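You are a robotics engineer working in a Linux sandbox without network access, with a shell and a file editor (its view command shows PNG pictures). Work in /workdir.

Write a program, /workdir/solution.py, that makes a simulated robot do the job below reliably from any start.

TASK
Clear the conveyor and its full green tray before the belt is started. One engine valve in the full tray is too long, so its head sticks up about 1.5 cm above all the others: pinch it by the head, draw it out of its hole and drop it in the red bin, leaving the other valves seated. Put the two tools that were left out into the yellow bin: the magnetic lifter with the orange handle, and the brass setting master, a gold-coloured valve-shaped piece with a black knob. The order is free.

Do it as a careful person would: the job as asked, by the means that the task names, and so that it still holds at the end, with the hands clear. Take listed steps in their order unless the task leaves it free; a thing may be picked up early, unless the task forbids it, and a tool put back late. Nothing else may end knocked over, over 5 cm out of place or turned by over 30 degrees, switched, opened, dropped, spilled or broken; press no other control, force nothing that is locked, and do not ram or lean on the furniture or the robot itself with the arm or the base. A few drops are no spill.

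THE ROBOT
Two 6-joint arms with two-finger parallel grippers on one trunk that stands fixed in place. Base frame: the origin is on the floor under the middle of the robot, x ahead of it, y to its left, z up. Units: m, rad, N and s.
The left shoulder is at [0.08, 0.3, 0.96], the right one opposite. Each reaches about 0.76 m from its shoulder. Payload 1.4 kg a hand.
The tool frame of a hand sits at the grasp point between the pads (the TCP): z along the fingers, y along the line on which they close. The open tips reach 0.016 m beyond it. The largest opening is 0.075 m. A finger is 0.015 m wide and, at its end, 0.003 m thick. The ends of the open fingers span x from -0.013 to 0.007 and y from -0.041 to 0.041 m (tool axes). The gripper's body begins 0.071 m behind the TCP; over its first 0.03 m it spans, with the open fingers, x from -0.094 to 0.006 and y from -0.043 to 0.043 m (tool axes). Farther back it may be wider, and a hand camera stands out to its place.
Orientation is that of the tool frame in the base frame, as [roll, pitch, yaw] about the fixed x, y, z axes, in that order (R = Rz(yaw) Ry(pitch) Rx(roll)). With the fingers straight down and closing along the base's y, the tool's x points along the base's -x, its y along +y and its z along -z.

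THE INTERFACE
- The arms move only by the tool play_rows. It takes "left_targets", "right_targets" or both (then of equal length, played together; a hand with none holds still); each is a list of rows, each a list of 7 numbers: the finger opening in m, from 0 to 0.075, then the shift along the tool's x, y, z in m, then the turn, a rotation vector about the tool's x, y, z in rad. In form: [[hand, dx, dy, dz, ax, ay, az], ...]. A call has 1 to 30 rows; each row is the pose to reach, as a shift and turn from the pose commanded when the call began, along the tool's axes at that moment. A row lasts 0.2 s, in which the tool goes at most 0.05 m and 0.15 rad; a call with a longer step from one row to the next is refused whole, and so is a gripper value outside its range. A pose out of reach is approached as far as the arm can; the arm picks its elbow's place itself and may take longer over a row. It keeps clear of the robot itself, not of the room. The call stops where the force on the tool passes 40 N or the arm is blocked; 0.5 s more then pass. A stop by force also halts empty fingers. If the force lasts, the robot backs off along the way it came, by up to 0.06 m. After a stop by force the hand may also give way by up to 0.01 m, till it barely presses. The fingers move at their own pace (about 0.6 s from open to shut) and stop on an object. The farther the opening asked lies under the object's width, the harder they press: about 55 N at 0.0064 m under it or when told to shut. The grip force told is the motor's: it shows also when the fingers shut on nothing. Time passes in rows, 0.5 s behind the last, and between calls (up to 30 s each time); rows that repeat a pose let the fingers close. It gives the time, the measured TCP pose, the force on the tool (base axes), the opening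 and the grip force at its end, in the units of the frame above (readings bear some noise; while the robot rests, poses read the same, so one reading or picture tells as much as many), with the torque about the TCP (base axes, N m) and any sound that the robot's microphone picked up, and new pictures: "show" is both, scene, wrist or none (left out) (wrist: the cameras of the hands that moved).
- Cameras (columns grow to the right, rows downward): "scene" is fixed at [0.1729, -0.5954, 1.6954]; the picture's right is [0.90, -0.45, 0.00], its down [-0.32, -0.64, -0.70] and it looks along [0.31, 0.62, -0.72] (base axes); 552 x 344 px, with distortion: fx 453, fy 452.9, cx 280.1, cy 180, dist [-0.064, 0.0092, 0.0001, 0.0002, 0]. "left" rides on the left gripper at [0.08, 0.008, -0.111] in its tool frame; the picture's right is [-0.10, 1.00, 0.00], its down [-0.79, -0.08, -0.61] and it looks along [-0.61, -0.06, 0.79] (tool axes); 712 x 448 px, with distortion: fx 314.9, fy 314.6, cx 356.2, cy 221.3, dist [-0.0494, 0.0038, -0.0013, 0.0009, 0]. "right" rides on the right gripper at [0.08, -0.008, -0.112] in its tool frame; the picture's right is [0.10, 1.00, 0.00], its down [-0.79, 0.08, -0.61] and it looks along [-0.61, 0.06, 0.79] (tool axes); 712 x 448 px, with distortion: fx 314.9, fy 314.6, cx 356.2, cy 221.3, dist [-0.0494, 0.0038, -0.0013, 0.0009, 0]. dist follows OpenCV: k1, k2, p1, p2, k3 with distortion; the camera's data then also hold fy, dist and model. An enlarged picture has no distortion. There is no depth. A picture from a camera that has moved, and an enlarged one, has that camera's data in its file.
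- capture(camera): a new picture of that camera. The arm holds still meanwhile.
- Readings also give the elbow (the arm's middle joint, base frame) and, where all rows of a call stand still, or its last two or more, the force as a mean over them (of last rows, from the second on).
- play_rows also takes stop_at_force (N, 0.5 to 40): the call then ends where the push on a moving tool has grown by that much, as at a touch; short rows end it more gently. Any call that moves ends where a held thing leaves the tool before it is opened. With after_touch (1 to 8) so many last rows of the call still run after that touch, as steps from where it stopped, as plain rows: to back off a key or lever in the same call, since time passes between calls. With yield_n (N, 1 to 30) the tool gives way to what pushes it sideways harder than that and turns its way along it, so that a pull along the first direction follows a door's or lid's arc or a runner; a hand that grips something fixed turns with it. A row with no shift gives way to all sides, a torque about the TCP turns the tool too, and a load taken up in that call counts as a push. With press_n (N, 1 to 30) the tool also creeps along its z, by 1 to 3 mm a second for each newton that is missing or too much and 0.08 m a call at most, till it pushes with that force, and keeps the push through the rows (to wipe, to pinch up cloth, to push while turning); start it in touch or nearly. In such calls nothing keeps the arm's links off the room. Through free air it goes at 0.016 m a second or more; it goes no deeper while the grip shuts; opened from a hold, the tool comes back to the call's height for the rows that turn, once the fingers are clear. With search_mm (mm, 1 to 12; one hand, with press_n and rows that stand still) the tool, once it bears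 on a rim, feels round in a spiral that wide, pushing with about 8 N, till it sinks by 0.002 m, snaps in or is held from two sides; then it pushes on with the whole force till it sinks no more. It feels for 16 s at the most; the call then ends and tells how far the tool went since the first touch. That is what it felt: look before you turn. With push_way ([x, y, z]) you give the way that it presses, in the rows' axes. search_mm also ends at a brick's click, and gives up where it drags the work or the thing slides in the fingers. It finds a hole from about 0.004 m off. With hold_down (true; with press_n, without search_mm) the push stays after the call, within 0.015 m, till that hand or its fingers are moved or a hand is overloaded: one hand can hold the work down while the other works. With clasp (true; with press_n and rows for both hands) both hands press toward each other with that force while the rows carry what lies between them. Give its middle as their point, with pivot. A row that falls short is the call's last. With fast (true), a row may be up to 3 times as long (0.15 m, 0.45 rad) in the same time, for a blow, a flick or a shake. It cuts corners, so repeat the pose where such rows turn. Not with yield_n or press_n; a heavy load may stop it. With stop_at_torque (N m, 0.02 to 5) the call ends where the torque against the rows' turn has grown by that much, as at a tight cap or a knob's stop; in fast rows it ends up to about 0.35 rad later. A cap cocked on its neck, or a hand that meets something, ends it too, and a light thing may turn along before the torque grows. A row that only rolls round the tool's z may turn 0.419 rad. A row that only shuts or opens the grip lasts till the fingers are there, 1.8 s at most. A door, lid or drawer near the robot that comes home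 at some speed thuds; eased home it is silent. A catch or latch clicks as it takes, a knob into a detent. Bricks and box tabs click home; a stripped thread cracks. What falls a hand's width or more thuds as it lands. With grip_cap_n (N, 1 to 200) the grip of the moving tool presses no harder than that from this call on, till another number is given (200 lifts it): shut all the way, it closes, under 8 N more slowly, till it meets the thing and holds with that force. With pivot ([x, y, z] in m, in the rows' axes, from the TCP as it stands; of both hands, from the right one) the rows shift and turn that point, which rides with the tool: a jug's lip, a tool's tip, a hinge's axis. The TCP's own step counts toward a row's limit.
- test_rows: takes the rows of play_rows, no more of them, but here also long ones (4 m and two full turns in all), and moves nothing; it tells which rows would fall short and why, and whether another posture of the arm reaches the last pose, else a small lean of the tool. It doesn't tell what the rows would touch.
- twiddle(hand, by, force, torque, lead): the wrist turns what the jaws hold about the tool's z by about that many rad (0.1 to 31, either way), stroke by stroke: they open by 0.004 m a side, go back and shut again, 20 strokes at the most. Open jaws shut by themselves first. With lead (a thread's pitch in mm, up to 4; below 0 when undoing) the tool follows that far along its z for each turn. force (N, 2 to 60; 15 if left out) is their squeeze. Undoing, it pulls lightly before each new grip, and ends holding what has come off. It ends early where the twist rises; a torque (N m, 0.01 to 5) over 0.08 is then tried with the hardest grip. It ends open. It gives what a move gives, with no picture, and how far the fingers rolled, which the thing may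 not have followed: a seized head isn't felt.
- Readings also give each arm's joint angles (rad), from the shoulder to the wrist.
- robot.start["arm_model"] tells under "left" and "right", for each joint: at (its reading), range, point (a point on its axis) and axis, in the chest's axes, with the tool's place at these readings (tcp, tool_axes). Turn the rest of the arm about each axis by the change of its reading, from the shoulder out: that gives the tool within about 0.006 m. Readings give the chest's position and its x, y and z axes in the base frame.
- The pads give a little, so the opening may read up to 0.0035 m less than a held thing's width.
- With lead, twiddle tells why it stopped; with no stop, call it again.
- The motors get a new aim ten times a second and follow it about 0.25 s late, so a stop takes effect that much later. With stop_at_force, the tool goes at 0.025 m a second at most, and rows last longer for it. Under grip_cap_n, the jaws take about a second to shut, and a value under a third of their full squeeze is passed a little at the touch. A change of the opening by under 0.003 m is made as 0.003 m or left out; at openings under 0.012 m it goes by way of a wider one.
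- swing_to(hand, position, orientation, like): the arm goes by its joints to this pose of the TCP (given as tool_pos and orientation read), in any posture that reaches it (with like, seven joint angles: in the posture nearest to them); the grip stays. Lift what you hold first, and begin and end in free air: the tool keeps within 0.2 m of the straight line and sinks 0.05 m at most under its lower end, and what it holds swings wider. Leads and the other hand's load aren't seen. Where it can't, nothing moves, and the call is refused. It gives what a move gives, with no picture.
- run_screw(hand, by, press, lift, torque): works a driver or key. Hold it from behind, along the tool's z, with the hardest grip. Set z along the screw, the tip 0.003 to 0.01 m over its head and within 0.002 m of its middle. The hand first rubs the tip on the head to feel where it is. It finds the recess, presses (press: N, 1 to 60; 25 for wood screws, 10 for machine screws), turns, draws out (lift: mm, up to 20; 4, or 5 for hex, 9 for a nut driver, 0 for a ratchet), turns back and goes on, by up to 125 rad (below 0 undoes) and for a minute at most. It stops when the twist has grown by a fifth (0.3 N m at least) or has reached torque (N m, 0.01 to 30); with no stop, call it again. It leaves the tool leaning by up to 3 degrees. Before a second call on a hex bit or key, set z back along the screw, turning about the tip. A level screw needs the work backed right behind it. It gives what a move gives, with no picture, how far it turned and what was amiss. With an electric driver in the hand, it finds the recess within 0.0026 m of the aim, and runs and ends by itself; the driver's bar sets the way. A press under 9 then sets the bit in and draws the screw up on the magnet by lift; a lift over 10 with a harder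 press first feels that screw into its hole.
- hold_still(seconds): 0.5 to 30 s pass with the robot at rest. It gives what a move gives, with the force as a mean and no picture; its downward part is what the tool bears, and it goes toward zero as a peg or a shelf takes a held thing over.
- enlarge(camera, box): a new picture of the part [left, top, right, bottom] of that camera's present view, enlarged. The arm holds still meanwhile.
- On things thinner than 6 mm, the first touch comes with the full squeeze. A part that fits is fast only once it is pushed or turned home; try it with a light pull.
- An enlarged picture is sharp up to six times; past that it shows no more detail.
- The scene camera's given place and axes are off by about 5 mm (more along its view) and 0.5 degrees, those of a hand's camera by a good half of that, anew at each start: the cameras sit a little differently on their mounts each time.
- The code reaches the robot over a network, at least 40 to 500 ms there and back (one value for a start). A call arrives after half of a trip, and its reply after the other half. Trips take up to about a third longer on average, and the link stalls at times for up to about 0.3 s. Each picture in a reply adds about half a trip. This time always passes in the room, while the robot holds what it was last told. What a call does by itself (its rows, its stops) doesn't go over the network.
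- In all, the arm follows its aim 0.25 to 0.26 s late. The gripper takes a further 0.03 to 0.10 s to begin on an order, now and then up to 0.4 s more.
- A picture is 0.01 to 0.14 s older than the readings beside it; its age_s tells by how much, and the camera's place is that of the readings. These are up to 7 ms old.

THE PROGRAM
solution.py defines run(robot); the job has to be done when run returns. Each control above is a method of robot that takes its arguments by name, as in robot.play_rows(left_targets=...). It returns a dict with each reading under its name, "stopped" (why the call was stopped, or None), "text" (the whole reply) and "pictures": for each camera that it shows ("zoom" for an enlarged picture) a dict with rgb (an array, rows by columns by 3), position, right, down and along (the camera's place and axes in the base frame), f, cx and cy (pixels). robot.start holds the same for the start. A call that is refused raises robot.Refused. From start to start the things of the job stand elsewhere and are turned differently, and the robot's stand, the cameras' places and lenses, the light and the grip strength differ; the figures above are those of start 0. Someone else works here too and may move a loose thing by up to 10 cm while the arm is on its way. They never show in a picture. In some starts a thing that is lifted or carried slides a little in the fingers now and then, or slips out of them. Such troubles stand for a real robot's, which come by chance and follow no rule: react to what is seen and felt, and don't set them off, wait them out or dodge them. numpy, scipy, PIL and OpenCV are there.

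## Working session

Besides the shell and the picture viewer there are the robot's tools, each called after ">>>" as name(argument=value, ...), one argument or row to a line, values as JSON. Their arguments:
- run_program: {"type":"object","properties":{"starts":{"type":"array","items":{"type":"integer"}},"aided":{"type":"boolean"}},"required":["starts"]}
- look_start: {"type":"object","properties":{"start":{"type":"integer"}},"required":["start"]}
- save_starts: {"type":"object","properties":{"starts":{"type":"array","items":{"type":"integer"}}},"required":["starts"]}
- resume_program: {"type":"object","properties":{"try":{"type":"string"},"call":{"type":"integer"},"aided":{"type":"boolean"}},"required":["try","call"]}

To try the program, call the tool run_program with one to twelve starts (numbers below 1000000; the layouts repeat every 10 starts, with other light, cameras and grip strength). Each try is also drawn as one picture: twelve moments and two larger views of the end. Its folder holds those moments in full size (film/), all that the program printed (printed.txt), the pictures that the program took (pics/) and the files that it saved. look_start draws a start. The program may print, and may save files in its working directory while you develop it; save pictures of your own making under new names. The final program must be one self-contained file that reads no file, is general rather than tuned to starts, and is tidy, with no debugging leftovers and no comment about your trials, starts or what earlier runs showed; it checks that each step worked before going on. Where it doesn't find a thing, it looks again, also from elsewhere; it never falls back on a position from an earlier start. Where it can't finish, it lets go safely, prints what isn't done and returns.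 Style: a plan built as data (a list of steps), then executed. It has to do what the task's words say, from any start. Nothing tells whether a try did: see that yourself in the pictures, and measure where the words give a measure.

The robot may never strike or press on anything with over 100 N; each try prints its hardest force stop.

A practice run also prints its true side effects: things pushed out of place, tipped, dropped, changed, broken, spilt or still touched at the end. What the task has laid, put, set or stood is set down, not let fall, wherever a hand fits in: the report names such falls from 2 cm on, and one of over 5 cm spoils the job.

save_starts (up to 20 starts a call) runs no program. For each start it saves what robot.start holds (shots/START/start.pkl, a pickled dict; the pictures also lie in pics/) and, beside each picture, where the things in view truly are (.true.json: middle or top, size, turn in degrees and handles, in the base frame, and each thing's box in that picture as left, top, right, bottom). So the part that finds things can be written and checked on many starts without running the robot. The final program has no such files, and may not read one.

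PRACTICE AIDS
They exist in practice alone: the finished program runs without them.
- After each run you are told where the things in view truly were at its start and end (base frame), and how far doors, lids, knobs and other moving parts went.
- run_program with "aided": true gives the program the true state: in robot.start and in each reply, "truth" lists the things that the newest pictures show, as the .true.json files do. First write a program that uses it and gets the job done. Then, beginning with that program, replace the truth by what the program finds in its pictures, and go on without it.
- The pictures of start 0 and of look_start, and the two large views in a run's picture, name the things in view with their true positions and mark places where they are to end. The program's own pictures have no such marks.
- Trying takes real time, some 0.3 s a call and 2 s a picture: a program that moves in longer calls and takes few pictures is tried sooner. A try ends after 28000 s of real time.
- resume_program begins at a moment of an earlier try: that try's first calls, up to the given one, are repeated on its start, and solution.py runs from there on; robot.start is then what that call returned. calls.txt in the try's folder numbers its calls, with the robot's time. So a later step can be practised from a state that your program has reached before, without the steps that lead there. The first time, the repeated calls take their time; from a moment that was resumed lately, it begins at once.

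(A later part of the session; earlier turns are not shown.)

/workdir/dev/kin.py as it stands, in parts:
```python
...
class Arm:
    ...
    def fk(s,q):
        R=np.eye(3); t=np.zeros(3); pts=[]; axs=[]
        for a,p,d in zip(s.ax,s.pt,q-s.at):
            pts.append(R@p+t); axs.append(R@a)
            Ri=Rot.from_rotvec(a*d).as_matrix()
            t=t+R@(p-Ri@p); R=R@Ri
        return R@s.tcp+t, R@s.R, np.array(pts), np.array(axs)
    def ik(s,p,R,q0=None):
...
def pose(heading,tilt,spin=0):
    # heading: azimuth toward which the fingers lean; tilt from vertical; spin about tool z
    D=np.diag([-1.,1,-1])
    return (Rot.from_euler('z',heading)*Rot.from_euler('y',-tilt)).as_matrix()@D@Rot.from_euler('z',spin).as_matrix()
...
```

>>> run_program(
  starts=[8],
  aided=true,
)

```text
start 8: the program ran to its end; ended at 16 s after 15 calls; force stops 1, the hardest at 40 N; side effects: tray a is still touched; picture: runs/003_start8/film.png
truly, at the start (base frame, m): long engine valve middle [0.582, -0.288, 0.881], turned -180.0 degrees; reject bin middle [0.488, 0.079, 0.835], turned -90.0 degrees; brass setting master middle [0.468, 0.218, 0.814], turned 180.0 degrees; rework bin middle [0.608, 0.08, 0.835], turned -90.0 degrees; magnetic lifter middle [0.59, 0.277, 0.814], turned 180.0 degrees; engine valve middle [0.372, -0.453, 0.882], turned 180.0 degrees; engine valve middle [0.372, -0.5, 0.882], turned -180.0 degrees; engine valve middle [0.372, -0.406, 0.882], turned 180.0 degrees; engine valve middle [0.372, -0.547, 0.882], turned 180.0 degrees; engine valve middle [0.395, -0.476, 0.882], turned 180.0 degrees; engine valve middle [0.395, -0.429, 0.882], turned -180.0 degrees; engine valve middle [0.395, -0.523, 0.882], turned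 -180.0 degrees; engine valve middle [0.372, -0.359, 0.882], turned -180.0 degrees; engine valve middle [0.395, -0.382, 0.882], turned -180.0 degrees; engine valve middle [0.419, -0.453, 0.882], turned 180.0 degrees; engine valve middle [0.419, -0.5, 0.882], turned 180.0 degrees
truly, at the end (base frame, m): long engine valve middle [0.582, -0.288, 0.881], turned 180.0 degrees; reject bin middle [0.488, 0.079, 0.835], turned -90.0 degrees; brass setting master middle [0.468, 0.218, 0.814], turned 180.0 degrees; rework bin middle [0.608, 0.08, 0.835], turned -90.0 degrees; magnetic lifter middle [0.59, 0.277, 0.814], turned 180.0 degrees; engine valve middle [0.512, -0.358, 0.882], turned -146.0 degrees; engine valve middle [0.488, -0.337, 0.882], turned 159.0 degrees; engine valve middle [0.535, -0.335, 0.882], turned 180.0 degrees; engine valve middle [0.487, -0.382, 0.882], turned -175.0 degrees; engine valve middle [0.514, -0.312, 0.882], turned -119.0 degrees; engine valve middle [0.465, -0.359, 0.882], turned 180.0 degrees; engine valve middle [0.535, -0.382, 0.882], turned 180.0 degrees; green parts tray middle [0.547, -0.347, 0.881], turned 180.0 degrees; engine valve middle [0.464, -0.312, 0.882], turned -179.0 degrees; engine valve middle [0.558, -0.359, 0.882], turned 180.0 degrees; engine valve middle [0.512, -0.406, 0.882], turned 180.0 degrees
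1.3] open 0.0749 0.0 stop None t 1.1
clock: 1.1
left_tool_pos: [0.3058, 0.2998, 1.0335]
left_orientation: [3.136, 0.005, 3.131]
left_contact_force: [0.6, 0.1, 0.4]
left_torque: [0.03, -0.02, 0.0]
left_opening: 0.0749
left_grasp_force: 0.1
left_joint angles: [0.005, 0.082, 0.0, 1.525, 1.529, 1.576, -0.005]
left_elbow: [0.1018, 0.3, 1.2231]
right_tool_pos: [0.2414, -0.4568, 1.0359]
right_orientation: [-3.133, 0.002, 3.135]
right_contact_force: [-1.3, 0.3, -1.3]
right_torque: [-0.02, 0.04, -0.03]
right_opening: 0.0749
right_grasp_force: 0.0
right_joint angles: [-0.606, 0.024, 0.0, 1.578, 1.534, 1.578, -0.599]
right_elbow: [0.0821, -0.3149, 1.224]
right hand out of reach, approached as far as the arm can: row 1 (row 1: joint 4 at its end (1 is at the shoulder); short by 0.023 m and 0.017 rad)
right joints allow a turn about the tool's z of: [2.443, -1.222]
chest position: [-0.0002, -0.0001, 0.96]
chest axes: [[1.0, 0.0, 0.0], [0.0, 1.0, 0.0], [0.0, 0.0, 1.0]]
over right cmd [ 0.4   -0.288  1.08 ] err mm [-58.9 -55.1 -50.9] deg [-0.48  4.49 -0.17] F [-3.7, -0.2, -1.6] open 0.0749 0.0 stop None t 2.7
over2 right cmd [ 0.48  -0.288  1.04 ] err mm [-61.3 -60.  -54.2] deg [-0.85  4.19 -0.37] F [-2.6, -1.5, -0.7] open 0.0749 0.1 stop None t 3.9
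over3 right cmd [ 0.552 -0.288  0.996] err mm [-63.7 -61.2 -53.6] deg [-0.89  3.7  -0.57] F [-0.1, -0.1, 1.6] open 0.0749 0.1 stop None t 5.2
over4 right cmd [ 0.582 -0.288  0.986] err mm [-86.6 -59.9 -45. ] deg [-0.65  7.22 -0.03] F [-6.5, -1.7, 14.8] open 0.0749 0.0 stop None t 6.2
over5 right cmd [ 0.582 -0.288  0.971] err mm [-77.  -59.5 -30.9] deg [-0.85  4.59 -0.45] F [1.4, -0.7, 0.7] open 0.0418 0.1 stop stopped in row 1 (right hand): the force on the tool passed its limit at 40 N (the readings are from after the stop); the commanded pose is now the measured one t 7.3
L0 left cmd [0.42  0.258 1.   ] err mm [-2.3  1.   0.9] deg [-0.32  0.19 -0.05] F [-0.6, 1.7, -0.1] open 0.0749 0.0 stop None t 9.0
L1 left cmd [0.468 0.258 0.95 ] err mm [ 0.4 -0.9  4.9] deg [ 0.4  -0.61 -0.53] F [0.1, -0.7, 0.5] open 0.0749 0.0 stop None t 12.4
L2 left cmd [0.468 0.268 0.88 ] err mm [ 2.6 -1.5  5.7] deg [ 0.4  -0.72 -0.01] F [1.4, -0.2, 2.0] open 0.0749 0.1 stop None t 13.5
L3 left cmd [0.59  0.307 0.88 ] err mm [ 0.8 -1.5  4.3] deg [ 0.17 -0.52  0.27] F [-11.8, -1.3, -1.8] open 0.0749 0.0 stop None t 15.1
L4 left cmd [0.59  0.307 0.88 ] err mm [ 1.5 -1.8  4. ] deg [ 0.23 -0.52 -0.01] F [-3.2, -0.7, -0.2] open 0.0 37.1 stop None t 16.4
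```

View /workdir/runs/003_start8/film.png

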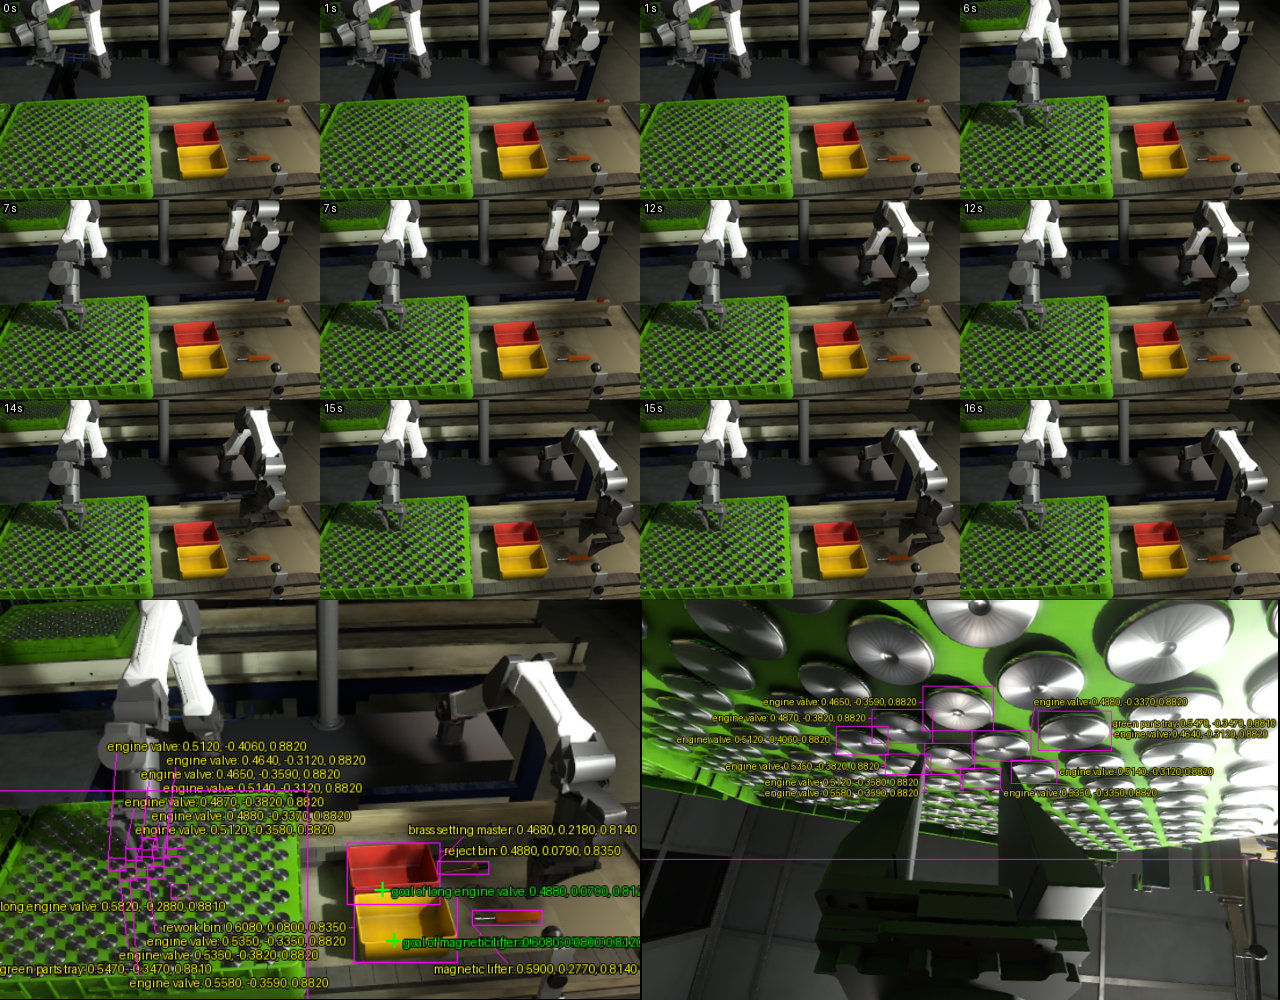

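```bash
cd /workdir/runs/003_start8; ls . pics film; cat calls.txt | cut -c1-200; head -30 printed.txt | cut -c1-400
```

```text
.:
calls.txt
film
film.png
log.pkl
pics
printed.txt
solution.py

film:
00_0s.png
01_1s.png
02_1s.png
03_6s.png
04_7s.png
05_7s.png
06_12s.png
07_12s.png
08_14s.png
09_15s.png
10_15s.png
11_16s.png

pics:
000_left.json
000_left.png
000_right.json
000_right.png
000_scene.json
000_scene.png
001_zoom.json
001_zoom.png
002_right.json
002_right.png
002_scene.json
002_scene.png
003_right.json
003_right.png
004_right.json
004_right.png
005_right.json
005_right.png
006_right.json
006_right.png
006_scene.json
006_scene.png
007_right.json
007_right.png
007_scene.json
007_scene.png
008_zoom.json
008_zoom.png
009_zoom.json
009_zoom.png
010_left.json
010_left.png
011_left.json
011_left.png
011_scene.json
011_scene.png
012_left.json
012_left.png
012_scene.json
012_scene.png
013_zoom.json
013_zoom.png
014_left.json
014_left.png
014_scene.json
014_scene.png
015_left.json
015_left.png
1 0.1 s enlarge
2 1.1 s play_rows
3 2.7 s play_rows
4 3.9 s play_rows
5 5.2 s play_rows
6 6.2 s play_rows
7 7.3 s play_rows
8 7.4 s enlarge
9 7.6 s enlarge
10 9.0 s play_rows
11 12.4 s play_rows
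12 13.5 s play_rows
13 13.7 s enlarge
14 15.1 s play_rows
15 16.4 s play_rows
2.85 times; it has an f, cx and cy of its own
{'position': array([ 1.1577, -0.0821,  1.5767]), 'right': array([0.0741, 0.9972, 0.    ]), 'down': array([ 0.6359, -0.0473, -0.7703]), 'along': array([-0.7682,  0.0571, -0.6377]), 'f': 1291.5, 'cx': 827.0, 'cy': 532.1, 'age_s': 0.032}
up right cmd [ 0.3  -0.4   1.08] err mm [-58.6 -56.8 -44.1] deg [-0.48  4.89 -0.4 ] F [-1.3, 0.3, -1.3] open 0.0749 0.0 stop None t 1.1
clock: 1.1
left_tool_pos: [0.3058, 0.2998, 1.0335]
left_orientation: [3.136, 0.005, 3.131]
left_contact_force: [0.6, 0.1, 0.4]
left_torque: [0.03, -0.02, 0.0]
left_opening: 0.0749
left_grasp_force: 0.1
left_joint angles: [0.005, 0.082, 0.0, 1.525, 1.529, 1.576, -0.005]
left_elbow: [0.1018, 0.3, 1.2231]
right_tool_pos: [0.2414, -0.4568, 1.0359]
right_orientation: [-3.133, 0.002, 3.135]
right_contact_force: [-1.3, 0.3, -1.3]
right_torque: [-0.02, 0.04, -0.03]
right_opening: 0.0749
right_grasp_force: 0.0
right_joint angles: [-0.606, 0.024, 0.0, 1.578, 1.534, 1.578, -0.599]
right_elbow: [0.0821, -0.3149, 1.224]
right hand out of reach, approached as far as the arm can: row 1 (row 1: joint 4 at its end (1 is at the shoulder); short by 0.023 m and 0.017 rad)
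right joints allow a turn about the tool's z of: [2.443, -1.222]
chest position: [-0.0002, -0.0001, 0.96]
chest axes: [[1.0, 0.0, 0.0], [0.0, 1.0, 0.0], [0.0, 0.0, 1.0]]
over right cmd [ 0.4   -0.288  1.08 ] err mm [-58.9 -55.1 -50.9] deg [-0.48  4.49 -0.17] F [-3.7, -0.2, -1.6] open 0.0749 0.0 stop None t 2.7
over2 right cmd [ 0.48  -0.288  1.04 ] err mm [-61.3 -60.  -54.2] deg [-0.85  4.19 -0.37] F [-2.6, -1.5, -0.7] open 0.0749 0.1 stop None t 3.9
over3 right cmd [ 0.552 -0.288  0.996] err mm [-63.7 -61.2 -53.6] deg [-0.89  3.7  -0.57] F [-0.1, -0.1, 1.6] open 0.0749 0.1 stop None t 5.2
over4 right cmd [ 0.582 -0.288  0.986] err mm [-86.6 -59.9 -45. ] deg [-0.65  7.22 -0.03] F [-6.5, -1.7, 14.8] open 0.0749 0.0 stop None t 6.2
over5 right cmd [ 0.582 -0.288  0.971] err mm [-77.  -59.5 -30.9] deg [-0.85  4.59 -0.45] F [1.4, -0.7, 0.7] open 0.0418 0.1 stop stopped in row 1 (right hand): the force on the tool passed its limit at 40 N (the readings are from after the stop); the commanded pose is now the measured one t 7.3
L0 left cmd [0.42  0.258 1.   ] err mm [-2.3  1.   0.9] deg [-0.32  0.19 -0.05] F [-0.6, 1.7, -0.1] open 0.0749 0.0 stop None t 9.0
```

```bash
cd /workdir; cat > dev/mont.py <<'EOF'
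import sys
from PIL import Image, ImageDraw
def mont(files,out='/tmp/m.png',cols=2,scale=1.0,gamma=1.0):
    ims=[Image.open(f).convert('RGB') for f in files]
    if gamma!=1: ims=[i.point(lambda v:int(255*(v/255)**gamma)) for i in ims]
    ims=[i.resize((int(i.width*scale),int(i.height*scale)),Image.LANCZOS) for i in ims]
    W=max(i.width for i in ims);H=max(i.height for i in ims)
    rows=(len(ims)+cols-1)//cols
    m=Image.new('RGB',(W*cols,H*rows))
    for k,i in enumerate(ims):
        m.paste(i,((k%cols)*W,(k//cols)*H)); ImageDraw.Draw(m).text(((k%cols)*W+3,(k//cols)*H+3),'/'.join(files[k].split('/')[-3:]).replace('pics/',''),fill=(255,255,0))
    m.save(out)
if __name__=='__main__':
    a=sys.argv[1:]
    kw={}
    while '=' in a[0]:
        k,v=a.pop(0).split('='); kw[k]=v if k=='out' else (int(v) if k=='cols' else float(v))
    mont(a,**kw)
EOF
P=runs/003_start8/pics; python3 dev/mont.py gamma=0.7 $P/004_right.png $P/005_right.png $P/011_left.png $P/012_left.png $P/014_left.png $P/015_left.png;  python3 dev/mont.py out=/tmp/m2.png gamma=0.6 $P/009_zoom.png $P/013_zoom.png $P/008_zoom.png; python3 -c "
from PIL import Image
for n in ('008','009'): print(Image.open('$P/'+n+'_zoom.png').size)"; cat $P/008_zoom.json
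```

```text
(712, 449)
(552, 347)
{"position": [0.3751, -0.3548, 0.9848], "right": [-0.0708, 0.995, -0.0712], "down": [0.2871, 0.0887, 0.9537], "along": [0.9553, 0.0469, -0.292], "f": 930.5, "cx": 357.1, "cy": 333.1, "age_s": 0.048}
```

View /tmp/m.png

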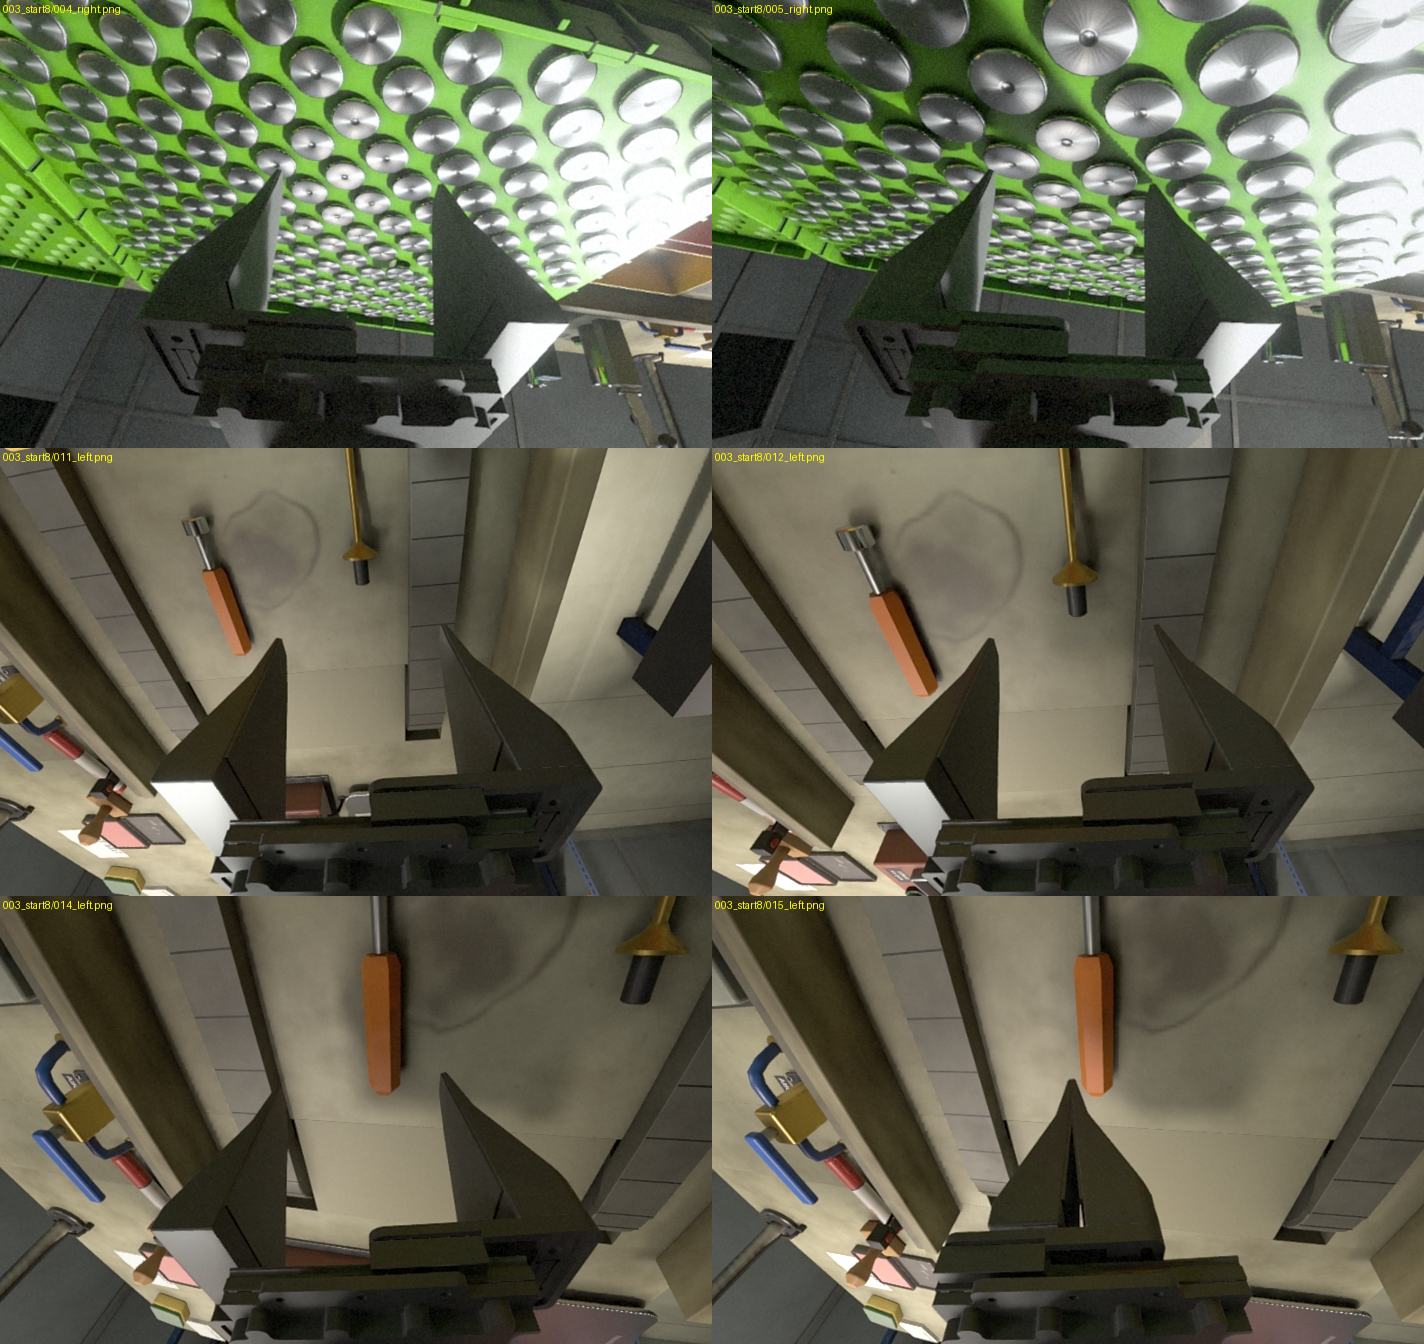

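View /tmp/m2.png

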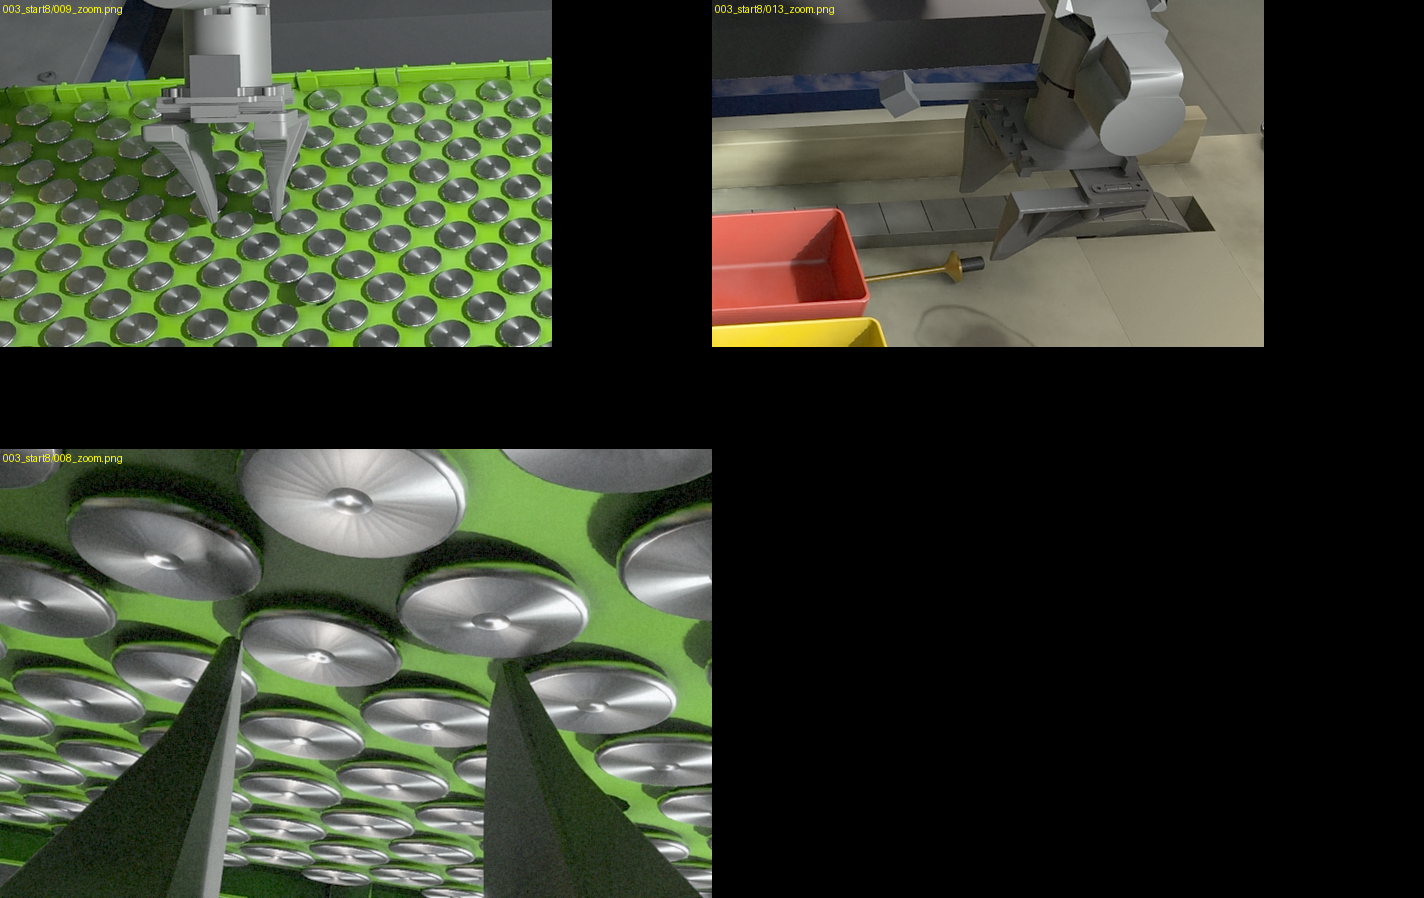

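```bash
cd /workdir/dev; cat > vis.py <<'EOF'
import numpy as np, cv2, json
from scipy.spatial.transform import Rotation as Rot
from scipy.optimize import least_squares
from scipy.spatial import cKDTree
from scipy import ndimage
PITCH=0.02342; HEAD_R=0.014; HEADS_Z=0.922; RISE=0.0145
class View:
    def __init__(s,pic):
        s.rgb=np.ascontiguousarray(pic['rgb']); s.h,s.w=s.rgb.shape[:2]
        s.p=np.array(pic['position'],float)
        s.R=Rot.from_matrix(np.column_stack([pic['right'],pic['down'],pic['along']])).as_matrix()
        s.f=np.array([pic['f'],pic.get('fy',pic['f'])]); s.c=np.array([pic['cx'],pic['cy']])
        s.dist=np.array(pic.get('dist',np.zeros(5)),float)
    def moved(s,p,R):
        import copy
        v=copy.copy(s); v.p=p; v.R=R; return v
    def _distort(s,n):
        k1,k2,p1,p2,k3=s.dist; x,y=n[...,0],n[...,1]; r2=np.minimum(x*x+y*y,4.0)
        k=1+r2*(k1+r2*(k2+r2*k3))
        return np.stack([x*k+2*p1*x*y+p2*(r2+2*x*x),y*k+p1*(r2+2*y*y)+2*p2*x*y],-1)
    def project(s,P):
        c=(np.asarray(P,float)-s.p)@s.R
        return s._distort(c[...,:2]/np.maximum(c[...,2:],1e-3))*s.f+s.c
    def rays(s,uv):
        d=(np.asarray(uv,float)-s.c)/s.f; n=d.copy()
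        for _ in range(8): n=n+d-s._distort(n)
        return np.concatenate([n,np.ones_like(n[...,:1])],-1)@s.R.T
    def on_plane(s,uv,z):
        r=s.rays(uv); return s.p+r*((z-s.p[2])/np.minimum(r[...,2:],-1e-3))
    def sample(s,img,P,fill=np.nan):
        uv=s.project(P); sh=uv.shape[:-1]; uv=uv.reshape(-1,2)
        return ndimage.map_coordinates(img,[uv[:,1],uv[:,0]],order=1,cval=fill).reshape(sh)
def load(path):
    d=json.load(open(path.replace('.png','.json'))); d['rgb']=cv2.imread(path)[...,::-1]; return View(d)
def greenness(rgb):
    f=cv2.GaussianBlur(rgb.astype(np.float32),(0,0),0.8)
    return (f[...,1]-0.5*(f[...,0]+f[...,2]))/(f[...,1]+12)
def grid(lo,hi,z,res):
    xs=np.arange(lo[0],hi[0],res); ys=np.arange(lo[1],hi[1],res)
    X,Y=np.meshgrid(xs,ys,indexing='ij'); return np.stack([X,Y,np.full_like(X,z)],-1)
def steep(view,P,deg):
    d=view.p-P; return d[...,2]>np.sin(np.radians(deg))*np.linalg.norm(d,axis=-1)
def head_blobs(view,G,lo,hi):
    res=0.001; P=grid(lo,hi,HEADS_Z,res); g=view.sample(G,P)
    ok=np.isfinite(g)&steep(view,P,20); g=np.nan_to_num(g).astype(np.float32)
    level=cv2.blur(cv2.dilate(cv2.blur(g,(3,3)),np.ones((35,35))),(15,15))
    metal=(g<0.5*level)|~ok|(level<0.12)
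    dt=cv2.GaussianBlur(cv2.distanceTransform(metal.astype(np.uint8),cv2.DIST_L2,5),(0,0),2)*res
    peak=(dt==cv2.dilate(dt,np.ones((21,21))))&(dt>0.007)&(dt<0.016)&(cv2.erode(ok.astype(np.uint8),np.ones((15,15)))>0)
    return P[peak]
def grow(pts):
    """pts Nx2 -> best (indices, ij)"""
    tree=cKDTree(pts); best=None; done=np.zeros(len(pts),bool)
    for k in range(len(pts)):
        if done[k] or len(pts)<5: continue
        d,n=tree.query(pts[k],5); n=n[1:]; v=pts[n]-pts[k]
        if d[4]>0.045 or d[1]<0.022: continue
        n=n[np.argsort(np.arctan2(v[:,1],v[:,0]))]; v=pts[n]-pts[k]
        if max(np.linalg.norm(v[0]+v[2]),np.linalg.norm(v[1]+v[3]))>0.008: continue
        idx=np.r_[k,n]; ij=np.array([[0,0],[1,0],[0,1],[-1,0],[0,-1]],float)
        for it in range(12):
            if len(idx)<9:
                A=np.linalg.lstsq(np.c_[pts[idx],np.ones(len(idx))],ij,rcond=None)[0]; q=np.c_[pts,np.ones(len(pts))]@A
            else:
                Hm,_=cv2.findHomography(pts[idx],ij)
                if Hm is None: break
                q=cv2.perspectiveTransform(pts[None],Hm)[0]
            r=np.round(q); near=cKDTree(ij).query(r)[0]<2.1
            new=np.flatnonzero((np.linalg.norm(q-r,axis=1)<0.16)&near)
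            if len(new)<5: break
            same=len(new)==len(idx); idx,ij=new,r[new]
            if same: break
        done[idx]=True
        if best is None or len(idx)>len(best[0]): best=(idx,ij)
    return best
def head_centres(view,G,nodes,reach=0.005):
    """measured centre of the disc near each node (plane of the node), and whether it's good"""
    a=np.linspace(0,2*np.pi,36,endpoint=False); u=np.stack([np.cos(a),np.sin(a),0*a],-1)
    rr=HEAD_R+np.arange(-reach,reach+1e-6,0.0004)
    g=view.sample(G,nodes[:,None,None,:]+u[None,:,None,:]*rr[None,None,:,None])
    out=nodes.copy(); good=np.zeros(len(nodes),bool)
    for k in range(len(nodes)):
        gk=g[k]; ok=np.isfinite(gk).all(1)
        if ok.sum()<27: continue
        top=np.percentile(gk[ok].max(1),60); low=np.median(gk[ok,0])
        if top-low<0.08: continue
        th=0.5*(top+low); over=gk>th; first=over.argmax(1); ok&=over.any(1)&(first>0)
        if ok.sum()<20: continue
        i=np.flatnonzero(ok); f=first[i]; r=rr[f-1]+0.0004*(th-gk[i,f-1])/(gk[i,f]-gk[i,f-1])
        A=np.c_[u[i,:2],np.ones(len(i))]; w=np.ones(len(i))
        for _ in range(5):
            x=np.linalg.lstsq(A*w[:,None],r*w,rcond=None)[0]; e=r-A@x; w=1/np.sqrt(1+(e/0.0005)**2)
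        if (np.abs(e)<0.001).sum()>=18 and abs(x[2]-HEAD_R)<0.002:
            out[k,:2]+=x[:2]; good[k]=True
    return out,good
def solve_pose(view,nodes,uv):
    def mv(x): return view.moved(view.p+x[:3],Rot.from_rotvec(x[3:]).as_matrix()@view.R)
    def res(x):
        v=mv(x); return np.r_[(v.on_plane(uv,HEADS_Z)-nodes)[:,:2].ravel()/0.0005,x[:3]/0.02,x[3:]/0.15]
    r=least_squares(res,np.zeros(6),loss='soft_l1',x_scale=[.01]*3+[.05]*3)
    return mv(r.x),np.sqrt(np.mean(r.fun[:-6]**2))*0.5
def true_nodes(dy):
    return np.array([[0.547+(i-7.5)*0.02333,-0.347+dy+(j-8.5)*0.0235,HEADS_Z] for i in range(16) for j in range(18) if (i+j)%2==0])
def calib(view,nodes,prior=None,dbg=False):
    G=greenness(view.rgb); v=view if prior is None else prior
    if prior is None:
        B=head_blobs(v,G,v.p[:2]-0.4,v.p[:2]+0.4); b=grow(B[:,:2])
        if b is None or len(b[0])<8: return None
        idx,ij=b; uv=v.project(B[idx])
        A=np.linalg.lstsq(np.c_[ij,np.ones(len(ij))],B[idx,:2],rcond=None)[0]
        ang=np.arctan2(A[0,1],A[0,0]); ang=np.round((ang-np.pi/4)/(np.pi/2))*np.pi/2+np.pi/4
        E=np.sqrt(2)*PITCH*np.array([[np.cos(ang),np.sin(ang)],[-np.sin(ang),np.cos(ang)]])
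        N=ij@E; N+=(B[idx,:2]-N).mean(0); N=np.c_[N,np.full(len(N),HEADS_Z)]
        v,e=solve_pose(v,N,uv)
        # snap: the tcp is the best known point
        tcp_c=view.R.T@(view.tcp-view.p); t=v.p+v.R@tcp_c
        sh=view.tcp-t; sh[2]=0; k=cKDTree(nodes).query(N[0]+sh)[1]
        v=v.moved(v.p+nodes[k]-N[0],v.R)
    for reach in (0.005,0.003):
        n=nodes[steep(v,nodes,17)]; c,good=head_centres(v,G,n,reach)
        if good.sum()<5: return None
        v,e=solve_pose(v,n[good],v.project(c[good]))
    return v,good.sum(),e
EOF
cat > t1.py <<'EOF'
from vis import *
import pickle,sys
np.set_printoptions(precision=2,suppress=True,linewidth=170)
LOG=pickle.load(open(sys.argv[1]+'/log.pkl','rb')); dy=float(sys.argv[2])
N=true_nodes(dy)
for tag,n,p,R,r in LOG:
    if n not in r['pictures']: continue
    v=View(r['pictures'][n]); v.tcp=np.array(r[n+'_tool_pos'])
    o=calib(v,N)
    if o is None: print(tag,'none'); continue
    w,k,e=o; dR=w.R@v.R.T; t=w.p+dR@(v.tcp-v.p)
    print(tag,k,round(e,2),'dcam',(w.p-v.p)*1000,'dtcp',(t-v.tcp)*1000,'rot',np.degrees(Rot.from_matrix(dR).as_rotvec()),'q',np.array(r[n+'_joint angles']))
EOF
python3 t1.py ../runs/003_start8 0
```

```text
up 23 0.36 dcam [ -5.91 -10.68  -1.69] dtcp [-4.82 -7.24 -0.62] rot [-1.74 -0.94  4.82] q [-0.61  0.02  0.    1.58  1.53  1.58 -0.6 ]
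over 71 0.35 dcam [-4.77 -7.2  -1.54] dtcp [-2.43 -3.16  1.09] rot [-2.17 -1.79  4.68] q [-0.14  0.11  0.    1.5   1.4   1.56 -0.13]
over2 76 0.38 dcam [-4.88 -7.2  -1.93] dtcp [-2.93 -3.54  0.92] rot [-2.9  -1.73  4.19] q [-0.13  0.26  0.    1.5   1.11  1.55 -0.12]
over3 41 0.41 dcam [-5.22 -6.69 -1.57] dtcp [-3.84 -2.97  1.57] rot [-3.56 -1.71  3.59] q [-0.12  0.36  0.    1.57  0.75  1.54 -0.1 ]
over4 33 0.34 dcam [-6.84 -6.59 -0.4 ] dtcp [-6.05 -3.05  2.37] rot [-3.96 -1.54  3.1 ] q [-0.12  0.29  0.    1.7   0.58  1.52 -0.11]
over5 26 0.46 dcam [-5.36 -5.74 -1.59] dtcp [-4.61 -2.29  1.41] rot [-4.06 -1.6   2.86] q [-0.12  0.3   0.    1.72  0.51  1.52 -0.1 ]
L0 none
L1 none
L2 none
L3 none
L4 none
```

```bash
cd /workdir; cat > dev/base2.py <<'EOF'
LOG=[]
class H:
    def __init__(s,robot,name):
        s.r=robot; s.n=name; s.last=robot.start; s.arm=Arm(robot.start,name)
        s.p,s.R=s.meas(); s.open=0.075
    def meas(s):
        return np.array(s.last[s.n+'_tool_pos']),Rot.from_euler('xyz',s.last[s.n+'_orientation']).as_matrix()
    def q(s): return np.array(s.last[s.n+'_joint angles'])[s.arm.idx]
    def go(s,p=None,R=None,open=None,show=None,step=0.04,tag='',hold=0,joint=False,**kw):
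        p=s.p if p is None else np.array(p,float); R=s.R if R is None else R
        if open is not None: s.open=open
        q0,_=s.arm.ik(s.p,s.R,s.q()); q1,e=s.arm.ik(p,R,q0)
        if e>1e-3: print(tag,'unreachable',e); return None
        d=s.R.T@(p-s.p); w=Rot.from_matrix(s.R.T@R).as_rotvec()
        n=int(max(1,np.ceil(np.linalg.norm(d)/step),np.ceil(np.linalg.norm(w)/0.12)))
        if joint:
            n=int(n*1.3)+1; rows=[]
            for k in range(1,n+1):
                pk,Rk,_,_=s.arm.fk(q0+(q1-q0)*k/n)
                rows.append([s.open,*(s.R.T@(pk-s.p)),*Rot.from_matrix(s.R.T@Rk).as_rotvec()])
        else: rows=[[s.open,*(d*k/n),*(w*k/n)] for k in range(1,n+1)]
        rows+=[rows[-1]]*hold
        rows=[[float(x) for x in r] for r in rows]
        if show: kw['show']=show
        s.last=s.r.play_rows(**{s.n+'_targets':rows},**kw)
        s.p,s.R=p,R
        mp,mR=s.meas()
        print(tag,s.n,'cmd',np.round(p,4),'err mm',np.round((mp-p)*1000,1),'deg',np.round(np.degrees(Rot.from_matrix(mR@R.T).as_rotvec()),2),'F',s.last[s.n+'_contact_force'],'open',s.last[s.n+'_opening'],s.last[s.n+'_grasp_force'],'stop',s.last['stopped'],'t',s.last['clock'])
        LOG.append((tag,s.n,p.copy(),R.copy(),s.last))
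        if 'out of reach' in s.last['text'] or s.last['stopped']:
            print([l for l in s.last['text'].split('\n') if 'reach' in l]); s.p,s.R=mp,mR
        return s.last
def dump(): pickle.dump(LOG,open('log.pkl','wb'))
rad=np.radians
EOF
(sed '/^if __name__/,$d' dev/kin.py; cat dev/base2.py; cat <<'EOF'
def run(robot):
    T={t['name']:t for t in robot.start['truth']}
    R=H(robot,'right'); L=H(robot,'left')
    dy=T['reject bin']['centre'][1]-0.079
    P=lambda h,t,s: pose(rad(h),rad(t),rad(s))
    for k,(p,o) in enumerate([([0.42,-0.40,1.07],(0,20,0)),([0.48,-0.30,1.04],(0,20,0)),([0.48,-0.30,1.04],(0,20,20)),([0.48,-0.30,1.04],(0,20,0)),([0.48,-0.30,1.04],(0,20,-20)),([0.48,-0.30,1.04],(0,20,0)),
         ([0.48,-0.30,1.04],(0,20,80)),([0.48,-0.30,1.04],(0,20,-80)),([0.48,-0.30,1.04],(-30,25,0)),([0.48,-0.30,1.04],(30,25,0)),([0.58,-0.28,1.04],(0,40,0)),([0.58,-0.28,0.99],(0,40,0)),([0.55,-0.28,1.02],(0,40,0)),([0.55,-0.28,1.02],(0,32,0)),([0.55,-0.45,1.02],(-20,40,0)),([0.53,-0.15,1.02],(20,40,0)),([0.35,-0.45,1.06],(0,15,0))]):
        R.go(p,P(*o),tag=f'R{k}',show='wrist',joint=True)
    for k,(p,o) in enumerate([([0.40,0.2,1.06],(0,20,0)),([0.42,-0.08+dy,1.06],(-45,40,0)),([0.42,-0.08+dy,1.06],(-45,40,20)),([0.42,-0.08+dy,1.06],(-45,40,0)),([0.42,-0.08+dy,1.06],(-45,40,70)),([0.42,-0.08+dy,1.06],(-45,40,-80)),([0.45,-0.15+dy,1.03],(-45,50,0))]):
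        L.go(p,P(*o),tag=f'L{k}',show='wrist',joint=True)
    dump()
EOF
) > solution.py
```

```text
(no output)
```

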